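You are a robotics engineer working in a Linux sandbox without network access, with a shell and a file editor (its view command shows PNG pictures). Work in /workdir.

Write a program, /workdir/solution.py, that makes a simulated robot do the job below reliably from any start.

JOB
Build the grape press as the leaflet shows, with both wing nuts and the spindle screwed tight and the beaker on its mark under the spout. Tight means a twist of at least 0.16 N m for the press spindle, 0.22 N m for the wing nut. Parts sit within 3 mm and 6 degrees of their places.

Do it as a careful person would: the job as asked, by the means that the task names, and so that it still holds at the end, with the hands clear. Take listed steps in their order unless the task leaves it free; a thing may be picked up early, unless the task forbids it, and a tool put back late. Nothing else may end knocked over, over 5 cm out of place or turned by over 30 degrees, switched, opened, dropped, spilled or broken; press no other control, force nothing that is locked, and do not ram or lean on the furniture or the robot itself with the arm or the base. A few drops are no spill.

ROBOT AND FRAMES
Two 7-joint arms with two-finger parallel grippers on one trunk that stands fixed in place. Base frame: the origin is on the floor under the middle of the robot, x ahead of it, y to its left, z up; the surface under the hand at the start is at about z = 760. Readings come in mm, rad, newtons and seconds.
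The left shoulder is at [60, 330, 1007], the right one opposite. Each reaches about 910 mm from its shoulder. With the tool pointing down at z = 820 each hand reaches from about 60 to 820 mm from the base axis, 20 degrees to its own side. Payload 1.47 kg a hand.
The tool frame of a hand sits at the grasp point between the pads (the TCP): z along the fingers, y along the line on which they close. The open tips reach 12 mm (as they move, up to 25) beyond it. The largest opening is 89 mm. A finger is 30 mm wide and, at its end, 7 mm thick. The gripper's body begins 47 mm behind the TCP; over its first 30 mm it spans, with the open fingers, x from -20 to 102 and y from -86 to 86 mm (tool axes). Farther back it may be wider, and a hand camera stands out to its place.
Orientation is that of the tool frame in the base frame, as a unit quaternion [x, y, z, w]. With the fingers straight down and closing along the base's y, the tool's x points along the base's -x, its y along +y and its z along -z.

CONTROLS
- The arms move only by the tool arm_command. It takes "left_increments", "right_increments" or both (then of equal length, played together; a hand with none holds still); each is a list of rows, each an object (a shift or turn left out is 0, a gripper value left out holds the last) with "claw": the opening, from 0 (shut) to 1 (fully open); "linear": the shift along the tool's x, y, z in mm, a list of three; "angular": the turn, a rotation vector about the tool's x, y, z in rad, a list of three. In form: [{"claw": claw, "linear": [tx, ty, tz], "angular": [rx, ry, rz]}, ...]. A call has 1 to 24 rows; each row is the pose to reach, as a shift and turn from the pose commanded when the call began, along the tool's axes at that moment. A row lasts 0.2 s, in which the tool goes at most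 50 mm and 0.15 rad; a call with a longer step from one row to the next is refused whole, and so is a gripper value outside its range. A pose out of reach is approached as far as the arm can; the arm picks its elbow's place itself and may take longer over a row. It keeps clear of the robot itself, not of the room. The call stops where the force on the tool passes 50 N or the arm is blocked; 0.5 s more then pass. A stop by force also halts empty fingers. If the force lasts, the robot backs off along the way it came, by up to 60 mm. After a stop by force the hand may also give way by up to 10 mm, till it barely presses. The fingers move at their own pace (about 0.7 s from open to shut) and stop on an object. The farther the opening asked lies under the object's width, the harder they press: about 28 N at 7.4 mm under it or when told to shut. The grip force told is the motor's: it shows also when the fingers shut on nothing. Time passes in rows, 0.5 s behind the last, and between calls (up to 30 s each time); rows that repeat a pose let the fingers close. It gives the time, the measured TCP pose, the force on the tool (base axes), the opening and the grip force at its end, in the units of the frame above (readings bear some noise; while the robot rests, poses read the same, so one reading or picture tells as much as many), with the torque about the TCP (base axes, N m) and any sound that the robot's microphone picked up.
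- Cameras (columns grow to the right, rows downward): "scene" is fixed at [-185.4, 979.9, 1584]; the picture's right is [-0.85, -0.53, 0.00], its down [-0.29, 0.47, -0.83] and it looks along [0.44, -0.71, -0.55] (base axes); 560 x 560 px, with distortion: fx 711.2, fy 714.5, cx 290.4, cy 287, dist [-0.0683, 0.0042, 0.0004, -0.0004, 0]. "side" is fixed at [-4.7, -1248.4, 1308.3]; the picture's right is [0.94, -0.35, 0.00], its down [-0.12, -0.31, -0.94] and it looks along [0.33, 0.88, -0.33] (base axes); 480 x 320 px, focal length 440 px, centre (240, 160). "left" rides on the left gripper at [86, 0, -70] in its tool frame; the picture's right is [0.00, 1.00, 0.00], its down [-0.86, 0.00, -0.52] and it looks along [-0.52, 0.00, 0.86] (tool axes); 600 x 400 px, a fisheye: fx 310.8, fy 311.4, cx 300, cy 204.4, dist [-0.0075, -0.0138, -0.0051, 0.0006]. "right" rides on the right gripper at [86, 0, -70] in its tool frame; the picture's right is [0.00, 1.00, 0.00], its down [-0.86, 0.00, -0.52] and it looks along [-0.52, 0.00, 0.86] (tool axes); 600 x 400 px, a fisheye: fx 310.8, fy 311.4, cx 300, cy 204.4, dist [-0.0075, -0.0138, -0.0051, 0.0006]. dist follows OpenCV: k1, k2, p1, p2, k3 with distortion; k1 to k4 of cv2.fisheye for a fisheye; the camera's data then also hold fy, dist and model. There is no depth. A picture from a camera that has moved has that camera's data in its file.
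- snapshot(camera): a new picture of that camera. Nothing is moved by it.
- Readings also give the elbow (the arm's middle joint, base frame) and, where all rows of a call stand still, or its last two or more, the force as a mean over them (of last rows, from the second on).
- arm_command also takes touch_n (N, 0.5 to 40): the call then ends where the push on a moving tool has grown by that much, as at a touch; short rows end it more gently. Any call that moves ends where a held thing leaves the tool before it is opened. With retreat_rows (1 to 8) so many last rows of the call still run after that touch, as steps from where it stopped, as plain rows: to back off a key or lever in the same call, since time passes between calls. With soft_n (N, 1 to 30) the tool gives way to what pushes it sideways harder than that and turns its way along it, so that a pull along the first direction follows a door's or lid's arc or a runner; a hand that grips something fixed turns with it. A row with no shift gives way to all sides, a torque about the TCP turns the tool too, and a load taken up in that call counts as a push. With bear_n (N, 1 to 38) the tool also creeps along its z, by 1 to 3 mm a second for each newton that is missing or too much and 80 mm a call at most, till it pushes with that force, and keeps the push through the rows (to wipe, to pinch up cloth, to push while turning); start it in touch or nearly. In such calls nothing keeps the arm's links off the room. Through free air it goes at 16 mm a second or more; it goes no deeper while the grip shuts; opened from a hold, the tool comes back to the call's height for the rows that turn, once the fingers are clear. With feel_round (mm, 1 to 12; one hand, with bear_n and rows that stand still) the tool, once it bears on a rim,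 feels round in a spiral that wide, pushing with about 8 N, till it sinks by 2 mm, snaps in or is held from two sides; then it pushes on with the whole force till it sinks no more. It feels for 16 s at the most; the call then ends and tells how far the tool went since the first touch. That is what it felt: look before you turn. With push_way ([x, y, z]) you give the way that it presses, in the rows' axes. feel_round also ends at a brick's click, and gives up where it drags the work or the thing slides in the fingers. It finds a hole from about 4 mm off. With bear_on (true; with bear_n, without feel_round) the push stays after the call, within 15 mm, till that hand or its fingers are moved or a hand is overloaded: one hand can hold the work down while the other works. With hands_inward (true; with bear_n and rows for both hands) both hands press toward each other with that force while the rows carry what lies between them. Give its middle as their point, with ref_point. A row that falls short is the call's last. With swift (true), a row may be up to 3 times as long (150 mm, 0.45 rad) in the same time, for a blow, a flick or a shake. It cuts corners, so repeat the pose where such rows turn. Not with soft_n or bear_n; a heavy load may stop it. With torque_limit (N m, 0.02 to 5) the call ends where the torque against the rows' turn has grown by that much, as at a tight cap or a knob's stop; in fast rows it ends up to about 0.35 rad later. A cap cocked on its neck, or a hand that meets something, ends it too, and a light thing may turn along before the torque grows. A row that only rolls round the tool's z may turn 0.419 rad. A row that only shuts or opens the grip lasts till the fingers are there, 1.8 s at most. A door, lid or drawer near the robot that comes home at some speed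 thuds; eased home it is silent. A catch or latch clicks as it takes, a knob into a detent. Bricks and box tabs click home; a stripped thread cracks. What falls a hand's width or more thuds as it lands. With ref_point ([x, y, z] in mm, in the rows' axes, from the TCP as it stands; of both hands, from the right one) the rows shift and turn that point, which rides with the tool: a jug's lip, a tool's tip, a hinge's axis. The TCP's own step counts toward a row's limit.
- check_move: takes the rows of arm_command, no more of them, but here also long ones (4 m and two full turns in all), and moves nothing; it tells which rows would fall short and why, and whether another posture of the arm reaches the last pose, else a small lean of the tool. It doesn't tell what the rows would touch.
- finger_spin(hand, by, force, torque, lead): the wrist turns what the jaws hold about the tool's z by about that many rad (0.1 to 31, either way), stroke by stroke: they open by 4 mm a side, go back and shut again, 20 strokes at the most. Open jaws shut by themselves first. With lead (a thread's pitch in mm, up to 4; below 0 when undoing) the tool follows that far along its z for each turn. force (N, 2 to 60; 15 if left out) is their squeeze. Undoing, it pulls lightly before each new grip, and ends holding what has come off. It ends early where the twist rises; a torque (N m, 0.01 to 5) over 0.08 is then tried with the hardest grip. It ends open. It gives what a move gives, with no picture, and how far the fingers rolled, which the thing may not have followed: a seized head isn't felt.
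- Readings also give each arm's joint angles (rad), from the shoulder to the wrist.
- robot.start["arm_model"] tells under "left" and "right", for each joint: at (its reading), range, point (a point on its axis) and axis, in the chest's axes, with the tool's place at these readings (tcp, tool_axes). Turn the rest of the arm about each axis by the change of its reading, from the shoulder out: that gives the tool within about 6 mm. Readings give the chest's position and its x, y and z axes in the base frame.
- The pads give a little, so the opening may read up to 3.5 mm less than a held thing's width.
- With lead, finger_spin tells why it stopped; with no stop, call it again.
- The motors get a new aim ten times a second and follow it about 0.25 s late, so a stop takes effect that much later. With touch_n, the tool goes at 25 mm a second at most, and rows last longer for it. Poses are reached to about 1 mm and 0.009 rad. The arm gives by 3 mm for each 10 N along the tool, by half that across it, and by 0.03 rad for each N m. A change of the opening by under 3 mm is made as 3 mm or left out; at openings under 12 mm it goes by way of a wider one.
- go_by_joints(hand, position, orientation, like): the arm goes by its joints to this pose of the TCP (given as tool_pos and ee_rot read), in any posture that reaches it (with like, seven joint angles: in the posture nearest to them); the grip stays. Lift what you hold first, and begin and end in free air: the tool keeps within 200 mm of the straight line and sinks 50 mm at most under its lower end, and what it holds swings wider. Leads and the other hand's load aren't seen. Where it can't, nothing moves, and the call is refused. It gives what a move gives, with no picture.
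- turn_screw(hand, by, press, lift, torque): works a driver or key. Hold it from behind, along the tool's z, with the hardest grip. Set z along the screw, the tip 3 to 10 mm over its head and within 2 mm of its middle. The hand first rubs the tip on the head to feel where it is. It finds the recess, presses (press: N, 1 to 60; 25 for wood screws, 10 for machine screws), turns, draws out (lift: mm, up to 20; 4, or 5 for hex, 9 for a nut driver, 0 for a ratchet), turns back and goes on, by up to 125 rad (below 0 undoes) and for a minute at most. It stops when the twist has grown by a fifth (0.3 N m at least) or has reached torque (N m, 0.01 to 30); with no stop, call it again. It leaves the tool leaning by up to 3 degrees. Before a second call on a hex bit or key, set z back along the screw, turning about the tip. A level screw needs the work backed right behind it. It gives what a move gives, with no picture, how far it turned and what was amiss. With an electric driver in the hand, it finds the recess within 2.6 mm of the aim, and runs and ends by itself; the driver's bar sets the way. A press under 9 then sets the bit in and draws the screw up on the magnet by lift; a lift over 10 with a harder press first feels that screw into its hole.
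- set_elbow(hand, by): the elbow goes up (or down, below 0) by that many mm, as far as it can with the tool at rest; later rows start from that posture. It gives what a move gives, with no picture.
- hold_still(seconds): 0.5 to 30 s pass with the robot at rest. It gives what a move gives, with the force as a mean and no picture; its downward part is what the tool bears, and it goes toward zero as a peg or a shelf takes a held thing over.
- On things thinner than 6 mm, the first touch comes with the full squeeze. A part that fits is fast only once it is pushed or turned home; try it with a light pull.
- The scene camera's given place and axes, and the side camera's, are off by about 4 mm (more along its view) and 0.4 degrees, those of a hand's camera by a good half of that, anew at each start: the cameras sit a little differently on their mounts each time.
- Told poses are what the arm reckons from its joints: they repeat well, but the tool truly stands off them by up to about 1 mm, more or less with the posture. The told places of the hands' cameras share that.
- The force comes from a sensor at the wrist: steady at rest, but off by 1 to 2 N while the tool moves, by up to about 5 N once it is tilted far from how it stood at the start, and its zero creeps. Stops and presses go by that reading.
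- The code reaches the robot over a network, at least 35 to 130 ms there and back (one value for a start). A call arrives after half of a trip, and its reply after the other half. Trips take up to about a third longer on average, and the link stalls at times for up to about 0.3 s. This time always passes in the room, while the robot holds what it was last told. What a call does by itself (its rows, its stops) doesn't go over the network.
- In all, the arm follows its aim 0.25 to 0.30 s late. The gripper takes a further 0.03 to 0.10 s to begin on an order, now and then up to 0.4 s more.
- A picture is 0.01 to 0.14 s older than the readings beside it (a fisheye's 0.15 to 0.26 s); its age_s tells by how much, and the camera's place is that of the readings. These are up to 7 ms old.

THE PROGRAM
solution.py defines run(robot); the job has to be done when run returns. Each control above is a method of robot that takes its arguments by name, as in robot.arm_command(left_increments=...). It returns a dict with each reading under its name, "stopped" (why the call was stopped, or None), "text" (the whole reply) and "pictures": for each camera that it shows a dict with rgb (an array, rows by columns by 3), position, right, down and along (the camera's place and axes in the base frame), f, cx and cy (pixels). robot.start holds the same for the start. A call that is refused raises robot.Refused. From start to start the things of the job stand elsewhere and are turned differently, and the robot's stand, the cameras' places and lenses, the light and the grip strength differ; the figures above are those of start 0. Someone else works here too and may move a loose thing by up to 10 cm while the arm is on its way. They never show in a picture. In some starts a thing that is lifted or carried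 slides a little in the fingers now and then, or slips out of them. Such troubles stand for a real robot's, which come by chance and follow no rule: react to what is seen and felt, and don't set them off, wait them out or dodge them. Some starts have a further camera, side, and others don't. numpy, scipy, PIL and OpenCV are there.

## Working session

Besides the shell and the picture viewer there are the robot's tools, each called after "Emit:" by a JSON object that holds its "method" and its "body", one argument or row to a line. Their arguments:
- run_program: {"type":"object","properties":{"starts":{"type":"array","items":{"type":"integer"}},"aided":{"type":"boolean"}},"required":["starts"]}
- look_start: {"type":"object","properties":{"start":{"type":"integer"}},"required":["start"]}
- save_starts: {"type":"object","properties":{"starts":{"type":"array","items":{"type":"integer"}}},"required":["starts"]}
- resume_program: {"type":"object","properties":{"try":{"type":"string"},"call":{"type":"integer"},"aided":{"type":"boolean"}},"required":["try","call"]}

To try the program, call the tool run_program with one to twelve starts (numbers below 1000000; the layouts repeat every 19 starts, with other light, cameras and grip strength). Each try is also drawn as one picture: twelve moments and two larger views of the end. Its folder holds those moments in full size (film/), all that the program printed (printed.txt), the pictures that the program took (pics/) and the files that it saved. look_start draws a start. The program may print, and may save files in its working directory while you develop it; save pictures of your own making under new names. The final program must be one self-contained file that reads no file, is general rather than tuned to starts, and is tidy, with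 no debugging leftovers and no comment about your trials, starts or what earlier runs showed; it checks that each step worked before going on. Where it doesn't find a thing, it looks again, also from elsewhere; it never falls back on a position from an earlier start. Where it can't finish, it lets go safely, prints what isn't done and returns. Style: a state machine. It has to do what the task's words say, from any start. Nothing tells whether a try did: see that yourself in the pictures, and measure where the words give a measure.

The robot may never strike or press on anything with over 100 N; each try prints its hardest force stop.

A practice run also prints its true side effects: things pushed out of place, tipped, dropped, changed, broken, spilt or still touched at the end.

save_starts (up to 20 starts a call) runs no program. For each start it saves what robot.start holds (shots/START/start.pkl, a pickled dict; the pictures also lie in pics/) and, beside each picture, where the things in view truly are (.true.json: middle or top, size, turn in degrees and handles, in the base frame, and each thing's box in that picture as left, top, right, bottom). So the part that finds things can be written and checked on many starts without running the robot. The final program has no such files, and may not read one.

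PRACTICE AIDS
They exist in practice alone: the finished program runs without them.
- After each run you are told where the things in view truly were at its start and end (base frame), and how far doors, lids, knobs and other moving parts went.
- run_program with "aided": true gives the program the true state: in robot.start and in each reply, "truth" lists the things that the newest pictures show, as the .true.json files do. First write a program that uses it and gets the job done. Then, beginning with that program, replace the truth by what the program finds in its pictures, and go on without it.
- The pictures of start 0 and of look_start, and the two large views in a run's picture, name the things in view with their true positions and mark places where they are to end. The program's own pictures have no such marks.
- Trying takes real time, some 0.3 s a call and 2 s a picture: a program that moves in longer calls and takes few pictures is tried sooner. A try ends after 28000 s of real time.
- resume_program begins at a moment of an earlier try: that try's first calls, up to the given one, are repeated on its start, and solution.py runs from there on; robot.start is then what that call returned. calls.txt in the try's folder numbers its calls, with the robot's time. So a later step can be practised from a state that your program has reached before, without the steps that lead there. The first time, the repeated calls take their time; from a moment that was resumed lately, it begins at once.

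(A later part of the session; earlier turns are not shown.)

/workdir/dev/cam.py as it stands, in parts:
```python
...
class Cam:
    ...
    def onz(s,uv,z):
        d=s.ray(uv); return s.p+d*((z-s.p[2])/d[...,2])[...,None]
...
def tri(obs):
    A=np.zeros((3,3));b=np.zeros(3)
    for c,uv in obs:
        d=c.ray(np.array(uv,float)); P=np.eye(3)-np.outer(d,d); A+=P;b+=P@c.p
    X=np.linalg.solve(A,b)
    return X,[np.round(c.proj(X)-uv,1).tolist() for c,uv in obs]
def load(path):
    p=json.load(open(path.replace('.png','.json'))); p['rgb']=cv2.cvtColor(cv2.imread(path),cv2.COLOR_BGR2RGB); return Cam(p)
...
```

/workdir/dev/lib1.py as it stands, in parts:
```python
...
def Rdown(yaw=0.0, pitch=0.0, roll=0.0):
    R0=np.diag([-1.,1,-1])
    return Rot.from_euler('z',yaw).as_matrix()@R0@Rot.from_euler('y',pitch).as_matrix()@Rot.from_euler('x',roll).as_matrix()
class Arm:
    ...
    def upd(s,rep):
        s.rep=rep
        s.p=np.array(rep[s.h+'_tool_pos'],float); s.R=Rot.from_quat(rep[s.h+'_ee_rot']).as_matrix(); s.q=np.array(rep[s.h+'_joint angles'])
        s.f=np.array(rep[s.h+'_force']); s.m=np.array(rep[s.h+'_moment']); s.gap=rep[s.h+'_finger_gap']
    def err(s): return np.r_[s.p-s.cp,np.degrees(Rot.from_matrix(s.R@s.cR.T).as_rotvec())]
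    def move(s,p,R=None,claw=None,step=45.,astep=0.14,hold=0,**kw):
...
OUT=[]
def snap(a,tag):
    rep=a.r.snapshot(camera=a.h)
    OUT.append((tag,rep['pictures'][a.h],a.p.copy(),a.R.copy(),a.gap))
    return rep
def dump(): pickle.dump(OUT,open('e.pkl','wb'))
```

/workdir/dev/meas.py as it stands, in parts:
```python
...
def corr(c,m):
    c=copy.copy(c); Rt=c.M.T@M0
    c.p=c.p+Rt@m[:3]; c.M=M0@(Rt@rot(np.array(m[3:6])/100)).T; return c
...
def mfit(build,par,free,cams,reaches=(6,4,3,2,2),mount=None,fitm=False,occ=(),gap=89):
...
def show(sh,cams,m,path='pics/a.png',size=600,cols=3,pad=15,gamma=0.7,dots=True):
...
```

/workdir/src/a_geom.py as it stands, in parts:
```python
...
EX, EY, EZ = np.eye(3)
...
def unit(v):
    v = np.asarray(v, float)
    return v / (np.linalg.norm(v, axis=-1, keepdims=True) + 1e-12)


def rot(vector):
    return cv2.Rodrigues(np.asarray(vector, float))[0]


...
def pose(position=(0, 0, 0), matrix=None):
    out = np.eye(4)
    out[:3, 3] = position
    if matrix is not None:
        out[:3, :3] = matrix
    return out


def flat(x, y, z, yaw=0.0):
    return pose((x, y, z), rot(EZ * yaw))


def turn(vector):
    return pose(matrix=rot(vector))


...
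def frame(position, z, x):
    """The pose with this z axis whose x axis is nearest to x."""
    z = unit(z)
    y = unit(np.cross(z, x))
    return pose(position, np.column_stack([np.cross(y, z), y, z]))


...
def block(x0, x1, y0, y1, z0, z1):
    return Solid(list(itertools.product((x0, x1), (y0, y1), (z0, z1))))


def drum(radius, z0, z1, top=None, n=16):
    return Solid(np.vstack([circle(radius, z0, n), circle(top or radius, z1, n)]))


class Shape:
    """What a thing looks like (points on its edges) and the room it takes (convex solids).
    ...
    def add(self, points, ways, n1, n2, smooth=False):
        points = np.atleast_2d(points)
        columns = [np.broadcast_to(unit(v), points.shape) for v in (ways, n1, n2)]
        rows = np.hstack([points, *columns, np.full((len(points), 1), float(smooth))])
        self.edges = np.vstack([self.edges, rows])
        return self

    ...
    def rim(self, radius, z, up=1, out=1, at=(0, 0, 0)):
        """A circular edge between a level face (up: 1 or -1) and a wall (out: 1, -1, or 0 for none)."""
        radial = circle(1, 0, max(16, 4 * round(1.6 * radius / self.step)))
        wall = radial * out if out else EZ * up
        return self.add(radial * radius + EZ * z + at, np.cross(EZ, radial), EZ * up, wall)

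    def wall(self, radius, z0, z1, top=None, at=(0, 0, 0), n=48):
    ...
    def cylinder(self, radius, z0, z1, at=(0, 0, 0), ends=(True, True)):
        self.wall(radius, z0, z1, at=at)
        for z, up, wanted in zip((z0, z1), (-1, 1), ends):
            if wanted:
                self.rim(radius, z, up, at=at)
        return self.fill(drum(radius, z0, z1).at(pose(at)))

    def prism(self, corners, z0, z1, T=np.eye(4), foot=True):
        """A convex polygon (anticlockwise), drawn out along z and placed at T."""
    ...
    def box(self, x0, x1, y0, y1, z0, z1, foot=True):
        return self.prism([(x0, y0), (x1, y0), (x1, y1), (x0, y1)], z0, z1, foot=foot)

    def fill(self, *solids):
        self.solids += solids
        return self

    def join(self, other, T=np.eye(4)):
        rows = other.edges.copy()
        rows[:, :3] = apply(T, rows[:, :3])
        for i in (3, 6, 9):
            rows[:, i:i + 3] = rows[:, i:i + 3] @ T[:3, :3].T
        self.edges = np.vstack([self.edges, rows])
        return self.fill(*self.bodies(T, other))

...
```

View /workdir/pics/a.png

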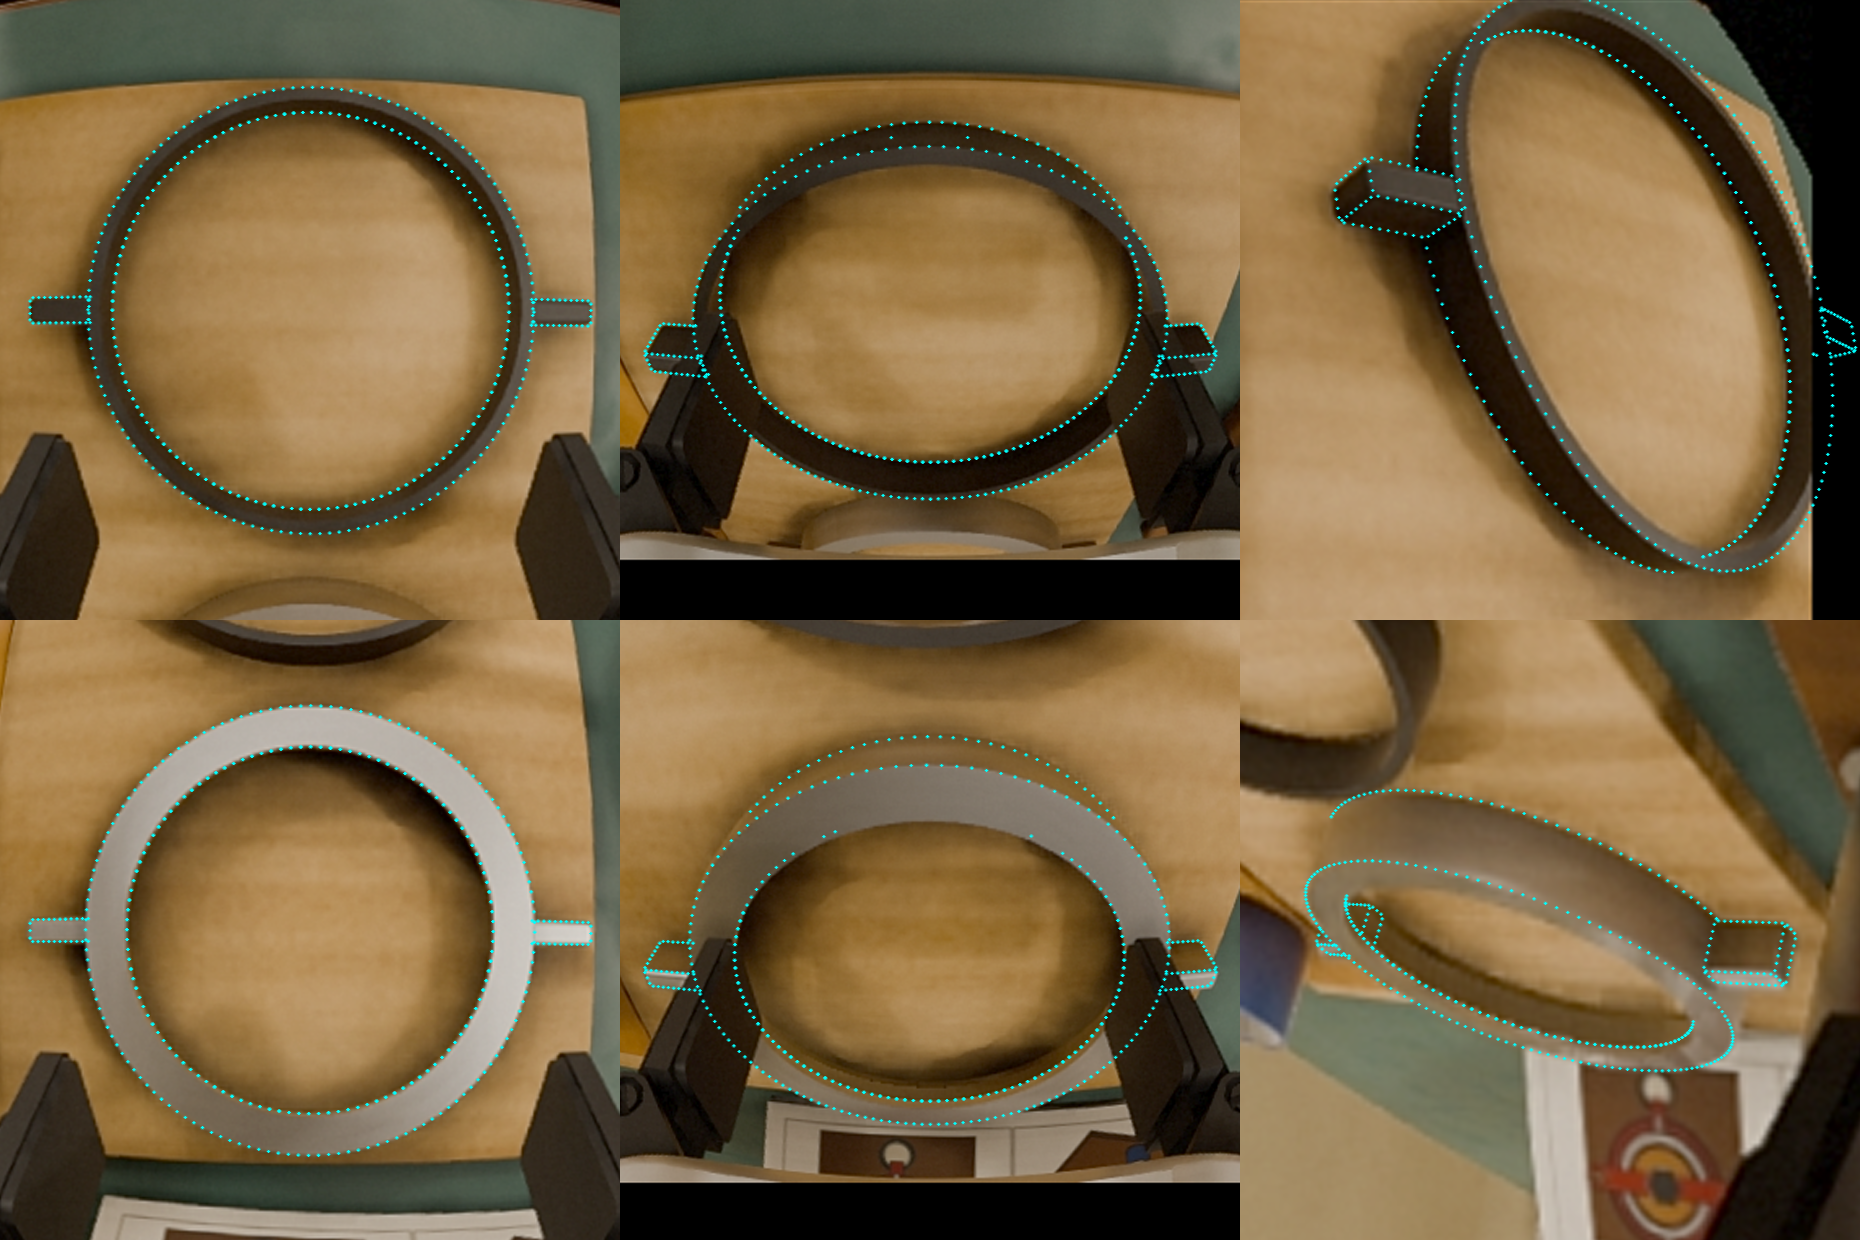

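View /workdir/pics/b.png

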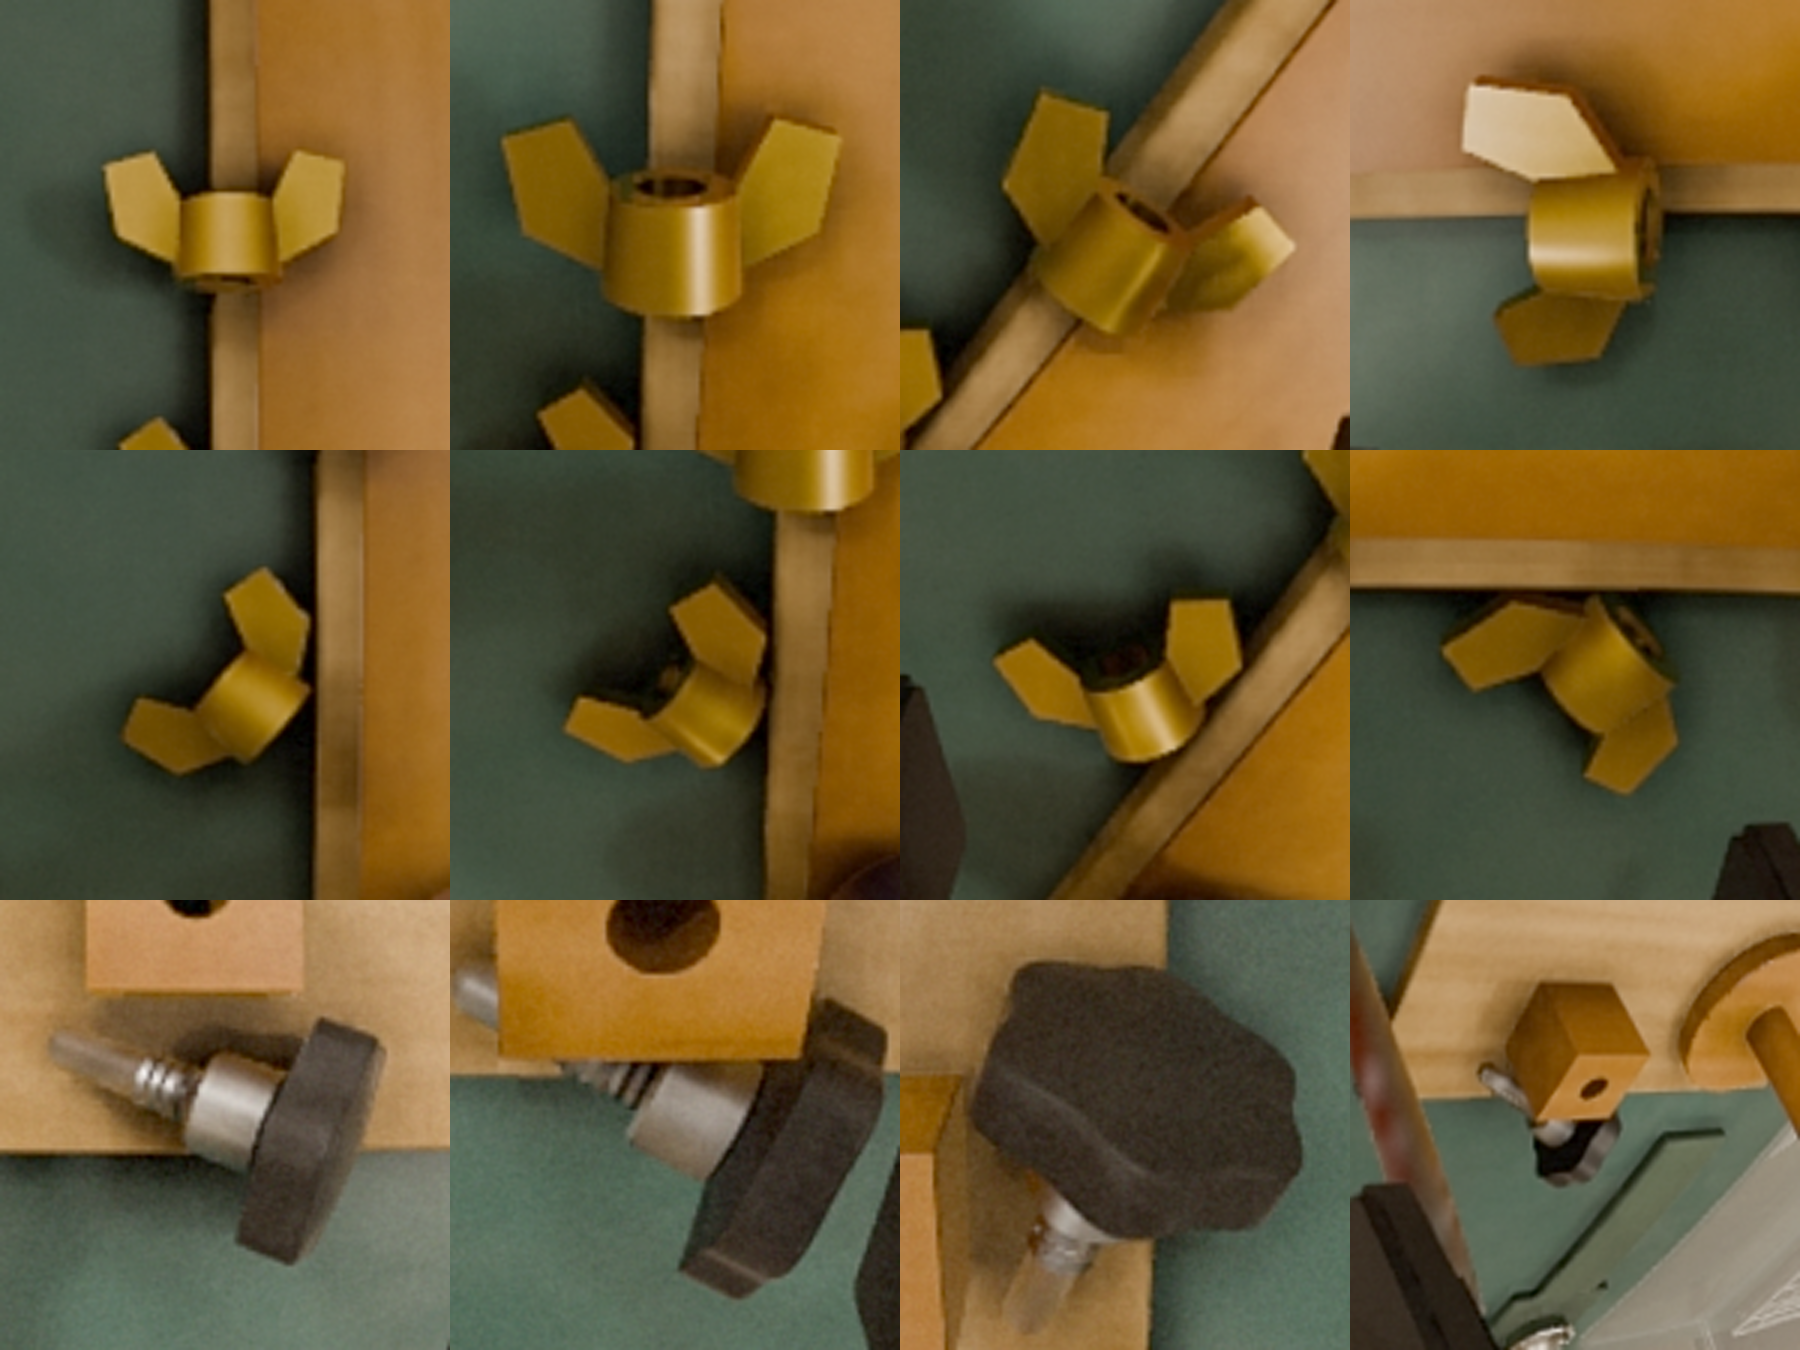

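```bash
cd /workdir; cat > dev/m5.py <<'E'
exec(open('dev/meas.py').read())
o=pickle.load(open('runs/004_start0/e.pkl','rb'))
C={x[0]:Cam(x[1]) for x in o}
m=np.array([-0.55,-0.19,-2.29,0.0,-0.05,0.3])
from cam import tri
def T(k,u0,v0,x,y): return (corr(C[k],m),(u0-75+(x%450+.5)/3-.5,v0-75+(y%450+.5)/3-.5))
a=lambda x,y:T('n0',315,140,x,y); b=lambda x,y:T('n1',322,170,x,y); c=lambda x,y:T('n2',350,190,x,y); d=lambda x,y:T('n3',243,175,x,y)
pts=[tri(z) for z in ([a(104,166),b(502,135),c(1041,90),d(1494,320)],[a(153,153),b(570,121),c(1106,113)],[a(113,232),b(520,232),c(1004,182),d(1601,357)],[a(345,161),b(841,137),c(1295,244),d(1470,83)],[a(298,152),b(776,119),c(1255,208),d(1463,149)],[a(338,226),b(819,228),c(1237,306),d(1566,97)])]
for X,r in pts: print(X,r)
P=np.array([x for x,r in pts]); ex=unit(P[3]+P[4]+P[5]-P[0]-P[1]-P[2]); n=unit(np.cross(ex,(P[1]+P[4]-P[2]-P[5]))); ez=np.cross(n,ex); mid=P.mean(0)
print([(round((q-mid)@ex,1),round((q-mid)@ez,1)) for q in P],ez)
def nutshape(p):
    s=Shape(1.5)
    s.wall(p['r0'],0,p['h'],p['r1']).rim(p['r0'],0,-1).rim(p['r1'],p['h']).rim(p['rh'],p['h'],1,0).rim(p['rh'],0,-1,0).fill(drum(p['r0'],0,p['h'],p['r1']))
    w=[(p['r0']-1,p['z1']),(p['x2'],p['z2']),(p['x3'],p['z3']),(p['x4'],p['z4']),(p['r1']-1,p['z5'])]
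    for k in (0,1): s.prism(w,-p['t'],p['t'],turn(EZ*k*math.pi)@turn(EX*math.pi/2))
    return s
T0=frame(mid-ez*17.5-unit(n*np.sign(n[2]))*1.5,ez,ex)
def nut(p): return Shape().join(nutshape(p),T0@pose((p['x'],p['y'],p['z']),rot(np.array([p['a'],p['b'],p['c']])/20)))
p=dict(x=0,y=0,z=0,a=0,b=0,c=0,r0=8.5,r1=8,h=14,rh=4,z1=2,x2=18,z2=9,x3=20,z3=20,x4=12,z4=23,z5=13,t=1.5)
cams=[C[k] for k in('n0','n1','n2','n3')]
p,m1=mfit(nut,p,list('xyzabc'),cams,mount=m,reaches=(6,5,4,3))
p,m1=mfit(nut,p,[k for k in p],cams,mount=m,fitm=True,reaches=(4,3,3,2,2,1.5))
show(nut(p),cams,m1,size=450,cols=4); A=cv2.imread('pics/a.png')
# left camera
def yoke(p):
    s=Shape(3).box(-114,114,-15,15,0,18)
    for x,r in ((-100,p['r']),(0,p['rm']),(100,p['r'])): s.rim(r,18,1,0,(x,0,0))
    s=Shape().join(s,flat(p['x'],p['y'],770,math.radians(p['a'])))
    q=Shape(3).cylinder(p['pr'],0,p['ph']).cylinder(p['sr'],p['ph'],76)
    s.join(q,flat(p['px'],p['py'],770))
    s.join(Shape(3).box(-p['bw'],p['bw'],-p['bw'],p['bw'],0,p['bh']).rim(p['br'],p['bh'],1,0),flat(p['bx'],p['by'],770))
    for i in range(2):
        for j in range(5): s.join(Shape(3).box(-4.5,4.5,-14,14,20,76,foot=False),flat(p['sx']+55*i,p['sy']+52*j,770))
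    s.box(p['x0'],p['x1'],p['y0'],p['y1'],760,770,foot=False)
    return s
p=dict(x=394,y=269,a=90,r=4.5,rm=6,pr=49,ph=10,sr=11,px=494,py=339,bx=504,by=213,bw=18,bh=42,br=6,sx=279,sy=165,x0=246,x1=566,y0=140,y1=400)
cams=[C[k] for k in('s0','s1','s2','s3','s4','s5')]
p,ml=mfit(yoke,p,['x','y','px','py','bx','by','sx','sy','x0','x1','y0','y1'],cams,fitm=True,reaches=(9,6,5,4,3))
p,ml=mfit(yoke,p,list(p),cams,mount=ml,fitm=True,reaches=(4,3,3,2,2,1.5))
show(yoke(p),[cams[i] for i in(0,3,5)],ml,size=600,cols=3); B=cv2.imread('pics/a.png')
def spshape(p):
    s=Shape(1.5)
    s.cylinder(p['rp'],p['zt'],p['z1']).cylinder(p['rt'],p['z1'],p['z2']).cylinder(p['rc'],p['z2'],0)
    a=np.arange(48)*math.pi/24; r=p['rk']+p['lk']*np.cos(6*a)
    c=np.column_stack([r*np.cos(a),r*np.sin(a),a*0]); t=np.roll(c,-1,0)-np.roll(c,1,0); nn=np.cross(t,EZ)
    s.add(c,t,-EZ,nn).add(c+EZ*p['hk'],t,EZ,nn).fill(drum(p['rk']-2,0,p['hk']))
    for k in range(1,6): s.add(c+EZ*p['hk']*k/6,EZ,np.roll(unit(nn),1,0)+unit(nn),np.roll(unit(nn),-1,0)+unit(nn),True)
    return s
tip=corr(C['s0'],ml).onz(np.array([260+17,150+46.]),775); kn=corr(C['s0'],ml).onz(np.array([260+87,150+80.]),790)
T0=frame(kn,kn-tip,EZ); print(tip,kn)
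def sp(p): return Shape().join(spshape(p),T0@pose((p['x'],p['y'],p['z']),rot(np.array([p['a'],p['b'],p['c']])/20)))
p=dict(x=0,y=0,z=0,a=0,b=0,c=10,rp=4.7,zt=-48,z1=-28,rt=6,z2=-16,rc=10,rk=24,lk=1.5,hk=14)
cams=[C[k] for k in('s0','s1','s2','s5')]
occ=[block(486,522,195,231,770,812)]
p,_=mfit(sp,p,list('xyzabc'),cams,mount=ml,reaches=(12,9,9,6,5,4,3),occ=occ)
p,_=mfit(sp,p,list(p),cams,mount=ml,reaches=(4,3,3,2,2,1.5),occ=occ)
print(T0@pose((p['x'],p['y'],p['z']),rot(np.array([p['a'],p['b'],p['c']])/20)))
show(sp(p),cams,ml,size=450,cols=4)
cv2.imwrite('pics/a.png',np.vstack([A,B,cv2.imread('pics/a.png')]))
E
python3 dev/m5.py
```

```text
[ 365.17 -461.19  775.05] [[2.8, 0.1], [4.7, -4.3], [1.6, -2.7], [6.0, 7.8]]
[ 363.71 -454.19  779.04] [[-0.1, -0.3], [0.7, -0.1], [-0.8, 0.1]]
[ 377.83 -460.35  779.73] [[0.7, 0.7], [1.2, 0.1], [-2.5, -0.2], [-2.1, 0.2]]
[ 365.06 -421.94  778.79] [[-0.3, 0.4], [0.6, -0.5], [-1.0, 0.6], [-1.3, -0.2]]
[ 363.49 -430.14  778.93] [[-0.7, -0.0], [0.3, 0.7], [-0.1, -0.1], [-0.5, -0.7]]
[ 376.61 -423.65  780.14] [[-0.3, 0.5], [1.0, -0.3], [-1.9, 0.7], [-2.3, -0.6]]
[(np.float64(-19.4), np.float64(4.0)), (np.float64(-12.2), np.float64(5.0)), (np.float64(-18.5), np.float64(-9.0)), (np.float64(20.0), np.float64(3.3)), (np.float64(11.8), np.float64(5.0)), (np.float64(18.2), np.float64(-8.3))] [-1.   -0.01 -0.07]
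{'x': -0.12, 'y': -1.21, 'z': -0.03, 'a': -0.35, 'b': -0.13, 'c': 1.07} mount [-0.55 -0.19 -2.29  0.   -0.05  0.3 ] med 0.57 624
{'x': -2.68, 'y': 2.66, 'z': 0.3, 'a': -0.1, 'b': -0.27, 'c': 0.95, 'r0': 7.49, 'r1': 6.52, 'h': 11.11, 'rh': 3.37, 'z1': 1.3, 'x2': 15.6, 'z2': 6.32, 'x3': 17.27, 'z3': 16.64, 'x4': 10.18, 'z4': 18.48, 'z5': 8.81, 't': 0.06} mount [-8.8  -0.7  17.99  0.99 -1.36 -0.44] med 0.19 555
{'x': 393.29, 'y': 268.9, 'px': 494.9, 'py': 339.76, 'bx': 504.18, 'by': 215.25, 'sx': 278.17, 'sy': 165.14, 'x0': 248.23, 'x1': 558.0, 'y0': 134.02, 'y1': 404.43} mount [ 1.06  0.95  2.13  0.33 -0.03 -0.04] med 0.48 5687
{'x': 393.07, 'y': 269.02, 'a': 89.79, 'r': 4.55, 'rm': 6.44, 'pr': 48.28, 'ph': 12.18, 'sr': 12.19, 'px': 493.87, 'py': 339.02, 'bx': 503.2, 'by': 213.88, 'bw': 19.85, 'bh': 40.42, 'br': 6.73, 'sx': 278.26, 'sy': 165.69, 'x0': 248.28, 'x1': 557.97, 'y0': 134.14, 'y1': 404.89} mount [1.07 1.63 1.88 0.5  0.14 0.23] med 0.33 5421
[532.67 184.81 775.  ] [553.47 229.24 790.  ]
{'x': 2.6, 'y': -4.1, 'z': 1.98, 'a': 1.67, 'b': 0.93, 'c': 0.85} mount [1.07 1.63 1.88 0.5  0.14 0.23] med 0.67 634
{'x': 3.4, 'y': -4.34, 'z': 4.5, 'a': 1.72, 'b': 1.56, 'c': 0.75, 'rp': 5.3, 'zt': -52.1, 'z1': -29.76, 'rt': 5.88, 'z2': -17.86, 'rc': 11.11, 'rk': 23.93, 'lk': 1.66, 'hk': 11.73} mount [1.07 1.63 1.88 0.5  0.14 0.23] med 0.3 641
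[[ -0.12   0.94   0.32 550.94]
 [ -0.35  -0.34   0.87 234.07]
 [  0.93  -0.01   0.37 794.57]
 [  0.     0.     0.     1.  ]]
```

View /workdir/pics/a.png

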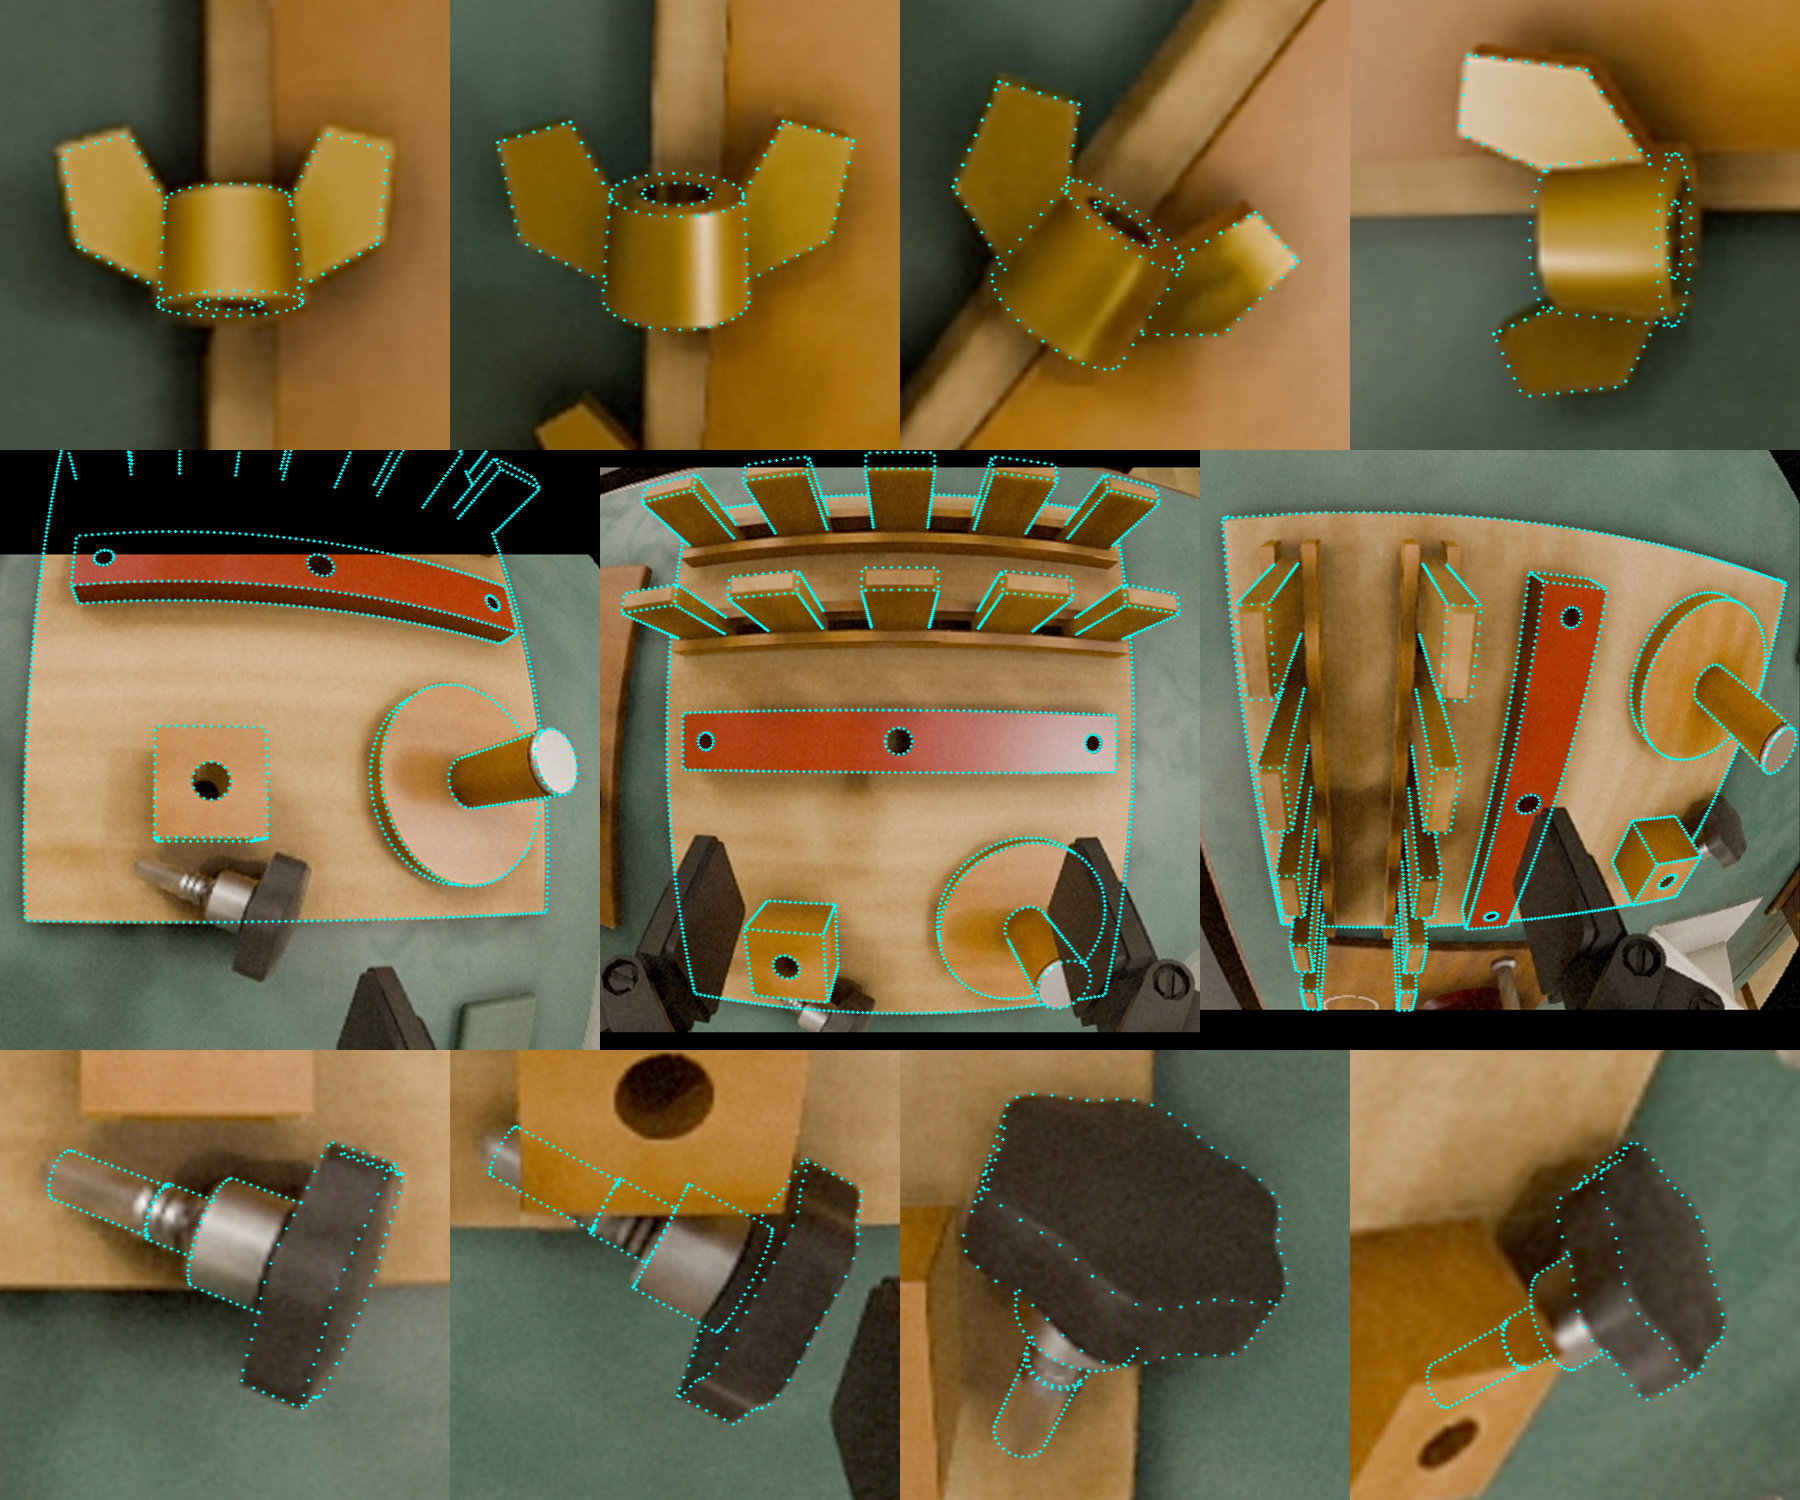

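```bash
cd /workdir; cat > dev/e4.py <<'E'
def yawmove(a,p,yaw,pitch=0.0):
    cur=getattr(a,'yaw',0.0)
    n=int(math.ceil(abs(yaw-cur)/1.5))
    p0=a.cp.copy()
    for i in range(1,n):
        a.move(p0+(np.array(p)-p0)*i/n,Rdown(cur+(yaw-cur)*i/n,pitch))
    a.move(p,Rdown(yaw,pitch),hold=1); a.yaw=yaw
def lookat(a,tag,pt,dist,yaw,slant):
    Rm=Rdown(yaw,0.543-slant); along=Rm@np.array([-0.517,0,0.856])
    c=np.array(pt)-along*dist
    yawmove(a,c-Rm@np.array([86,0,-70.]),yaw,0.543-slant); snap(a,tag)
    if np.abs(a.err()).max()>2 or a.rep['stopped']: print(tag,a.err(),a.q,a.rep['stopped'])
def run(robot):
    R=Arm(robot,'right'); L=Arm(robot,'left')
    tr={t['name']:t for t in robot.start['truth']}
    b=np.array(tr['grape press base']['centre']); 
    for h in ('left','right'): OUT.append(('start_'+h,robot.start['pictures'][h],None,None,89))
    P=np.array([b[0]+30,b[1],800.])
    # left arm: known branch
    L.move([350,450,1120]); 
    q=np.array([-0.3,-0.4,0,2.0,0,1.4,0.0]); rep=robot.go_by_joints(hand='left',position=[380,420,1120],orientation=[1,0,0,0],like=list(q)); L.upd(rep); L.cp=L.p.copy(); L.cR=L.R.copy(); L.yaw=-math.pi
    R.move([R.p[0],R.p[1],1100])
    lookat(R,'p0',P,330,0,0.3); lookat(R,'p1',P,330,-1.57,0.3); lookat(R,'p2',P,330,-3.14,0.3)
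    B=np.array([P[0]-40,P[1]-330,770])
    lookat(R,'r0',B,350,-3.14,0.1); lookat(R,'r1',B,330,-1.57,0.4)
    N=np.array([P[0]-40,P[1]-420,770])
    lookat(R,'n0',N+[-50,0,0],190,-1.57,0.3); lookat(R,'n1',N+[40,0,0],190,-1.57,0.3); lookat(R,'n2',N+[20,0,0],190,-3.14,0.5);lookat(R,'n3',N+[-20,0,0],190,-4.7,0.5)
    R.move(R.cp+[0,0,150])
    B=np.array([P[0]-20,P[1]+295,780])
    lookat(L,'l0',B,350,-3.14,0.1); lookat(L,'l1',B,330,-1.57,0.4)
    S=np.array([P[0]+100,P[1]+230,780])
    lookat(L,'s0',S,240,-1.57,0.5); lookat(L,'s1',S,240,-0.6,0.1); 
    OUT.append(('truth',robot.start['truth']))
    dump()
E
cat dev/lib1.py dev/e4.py > solution.py
```

```text
(no output)
```

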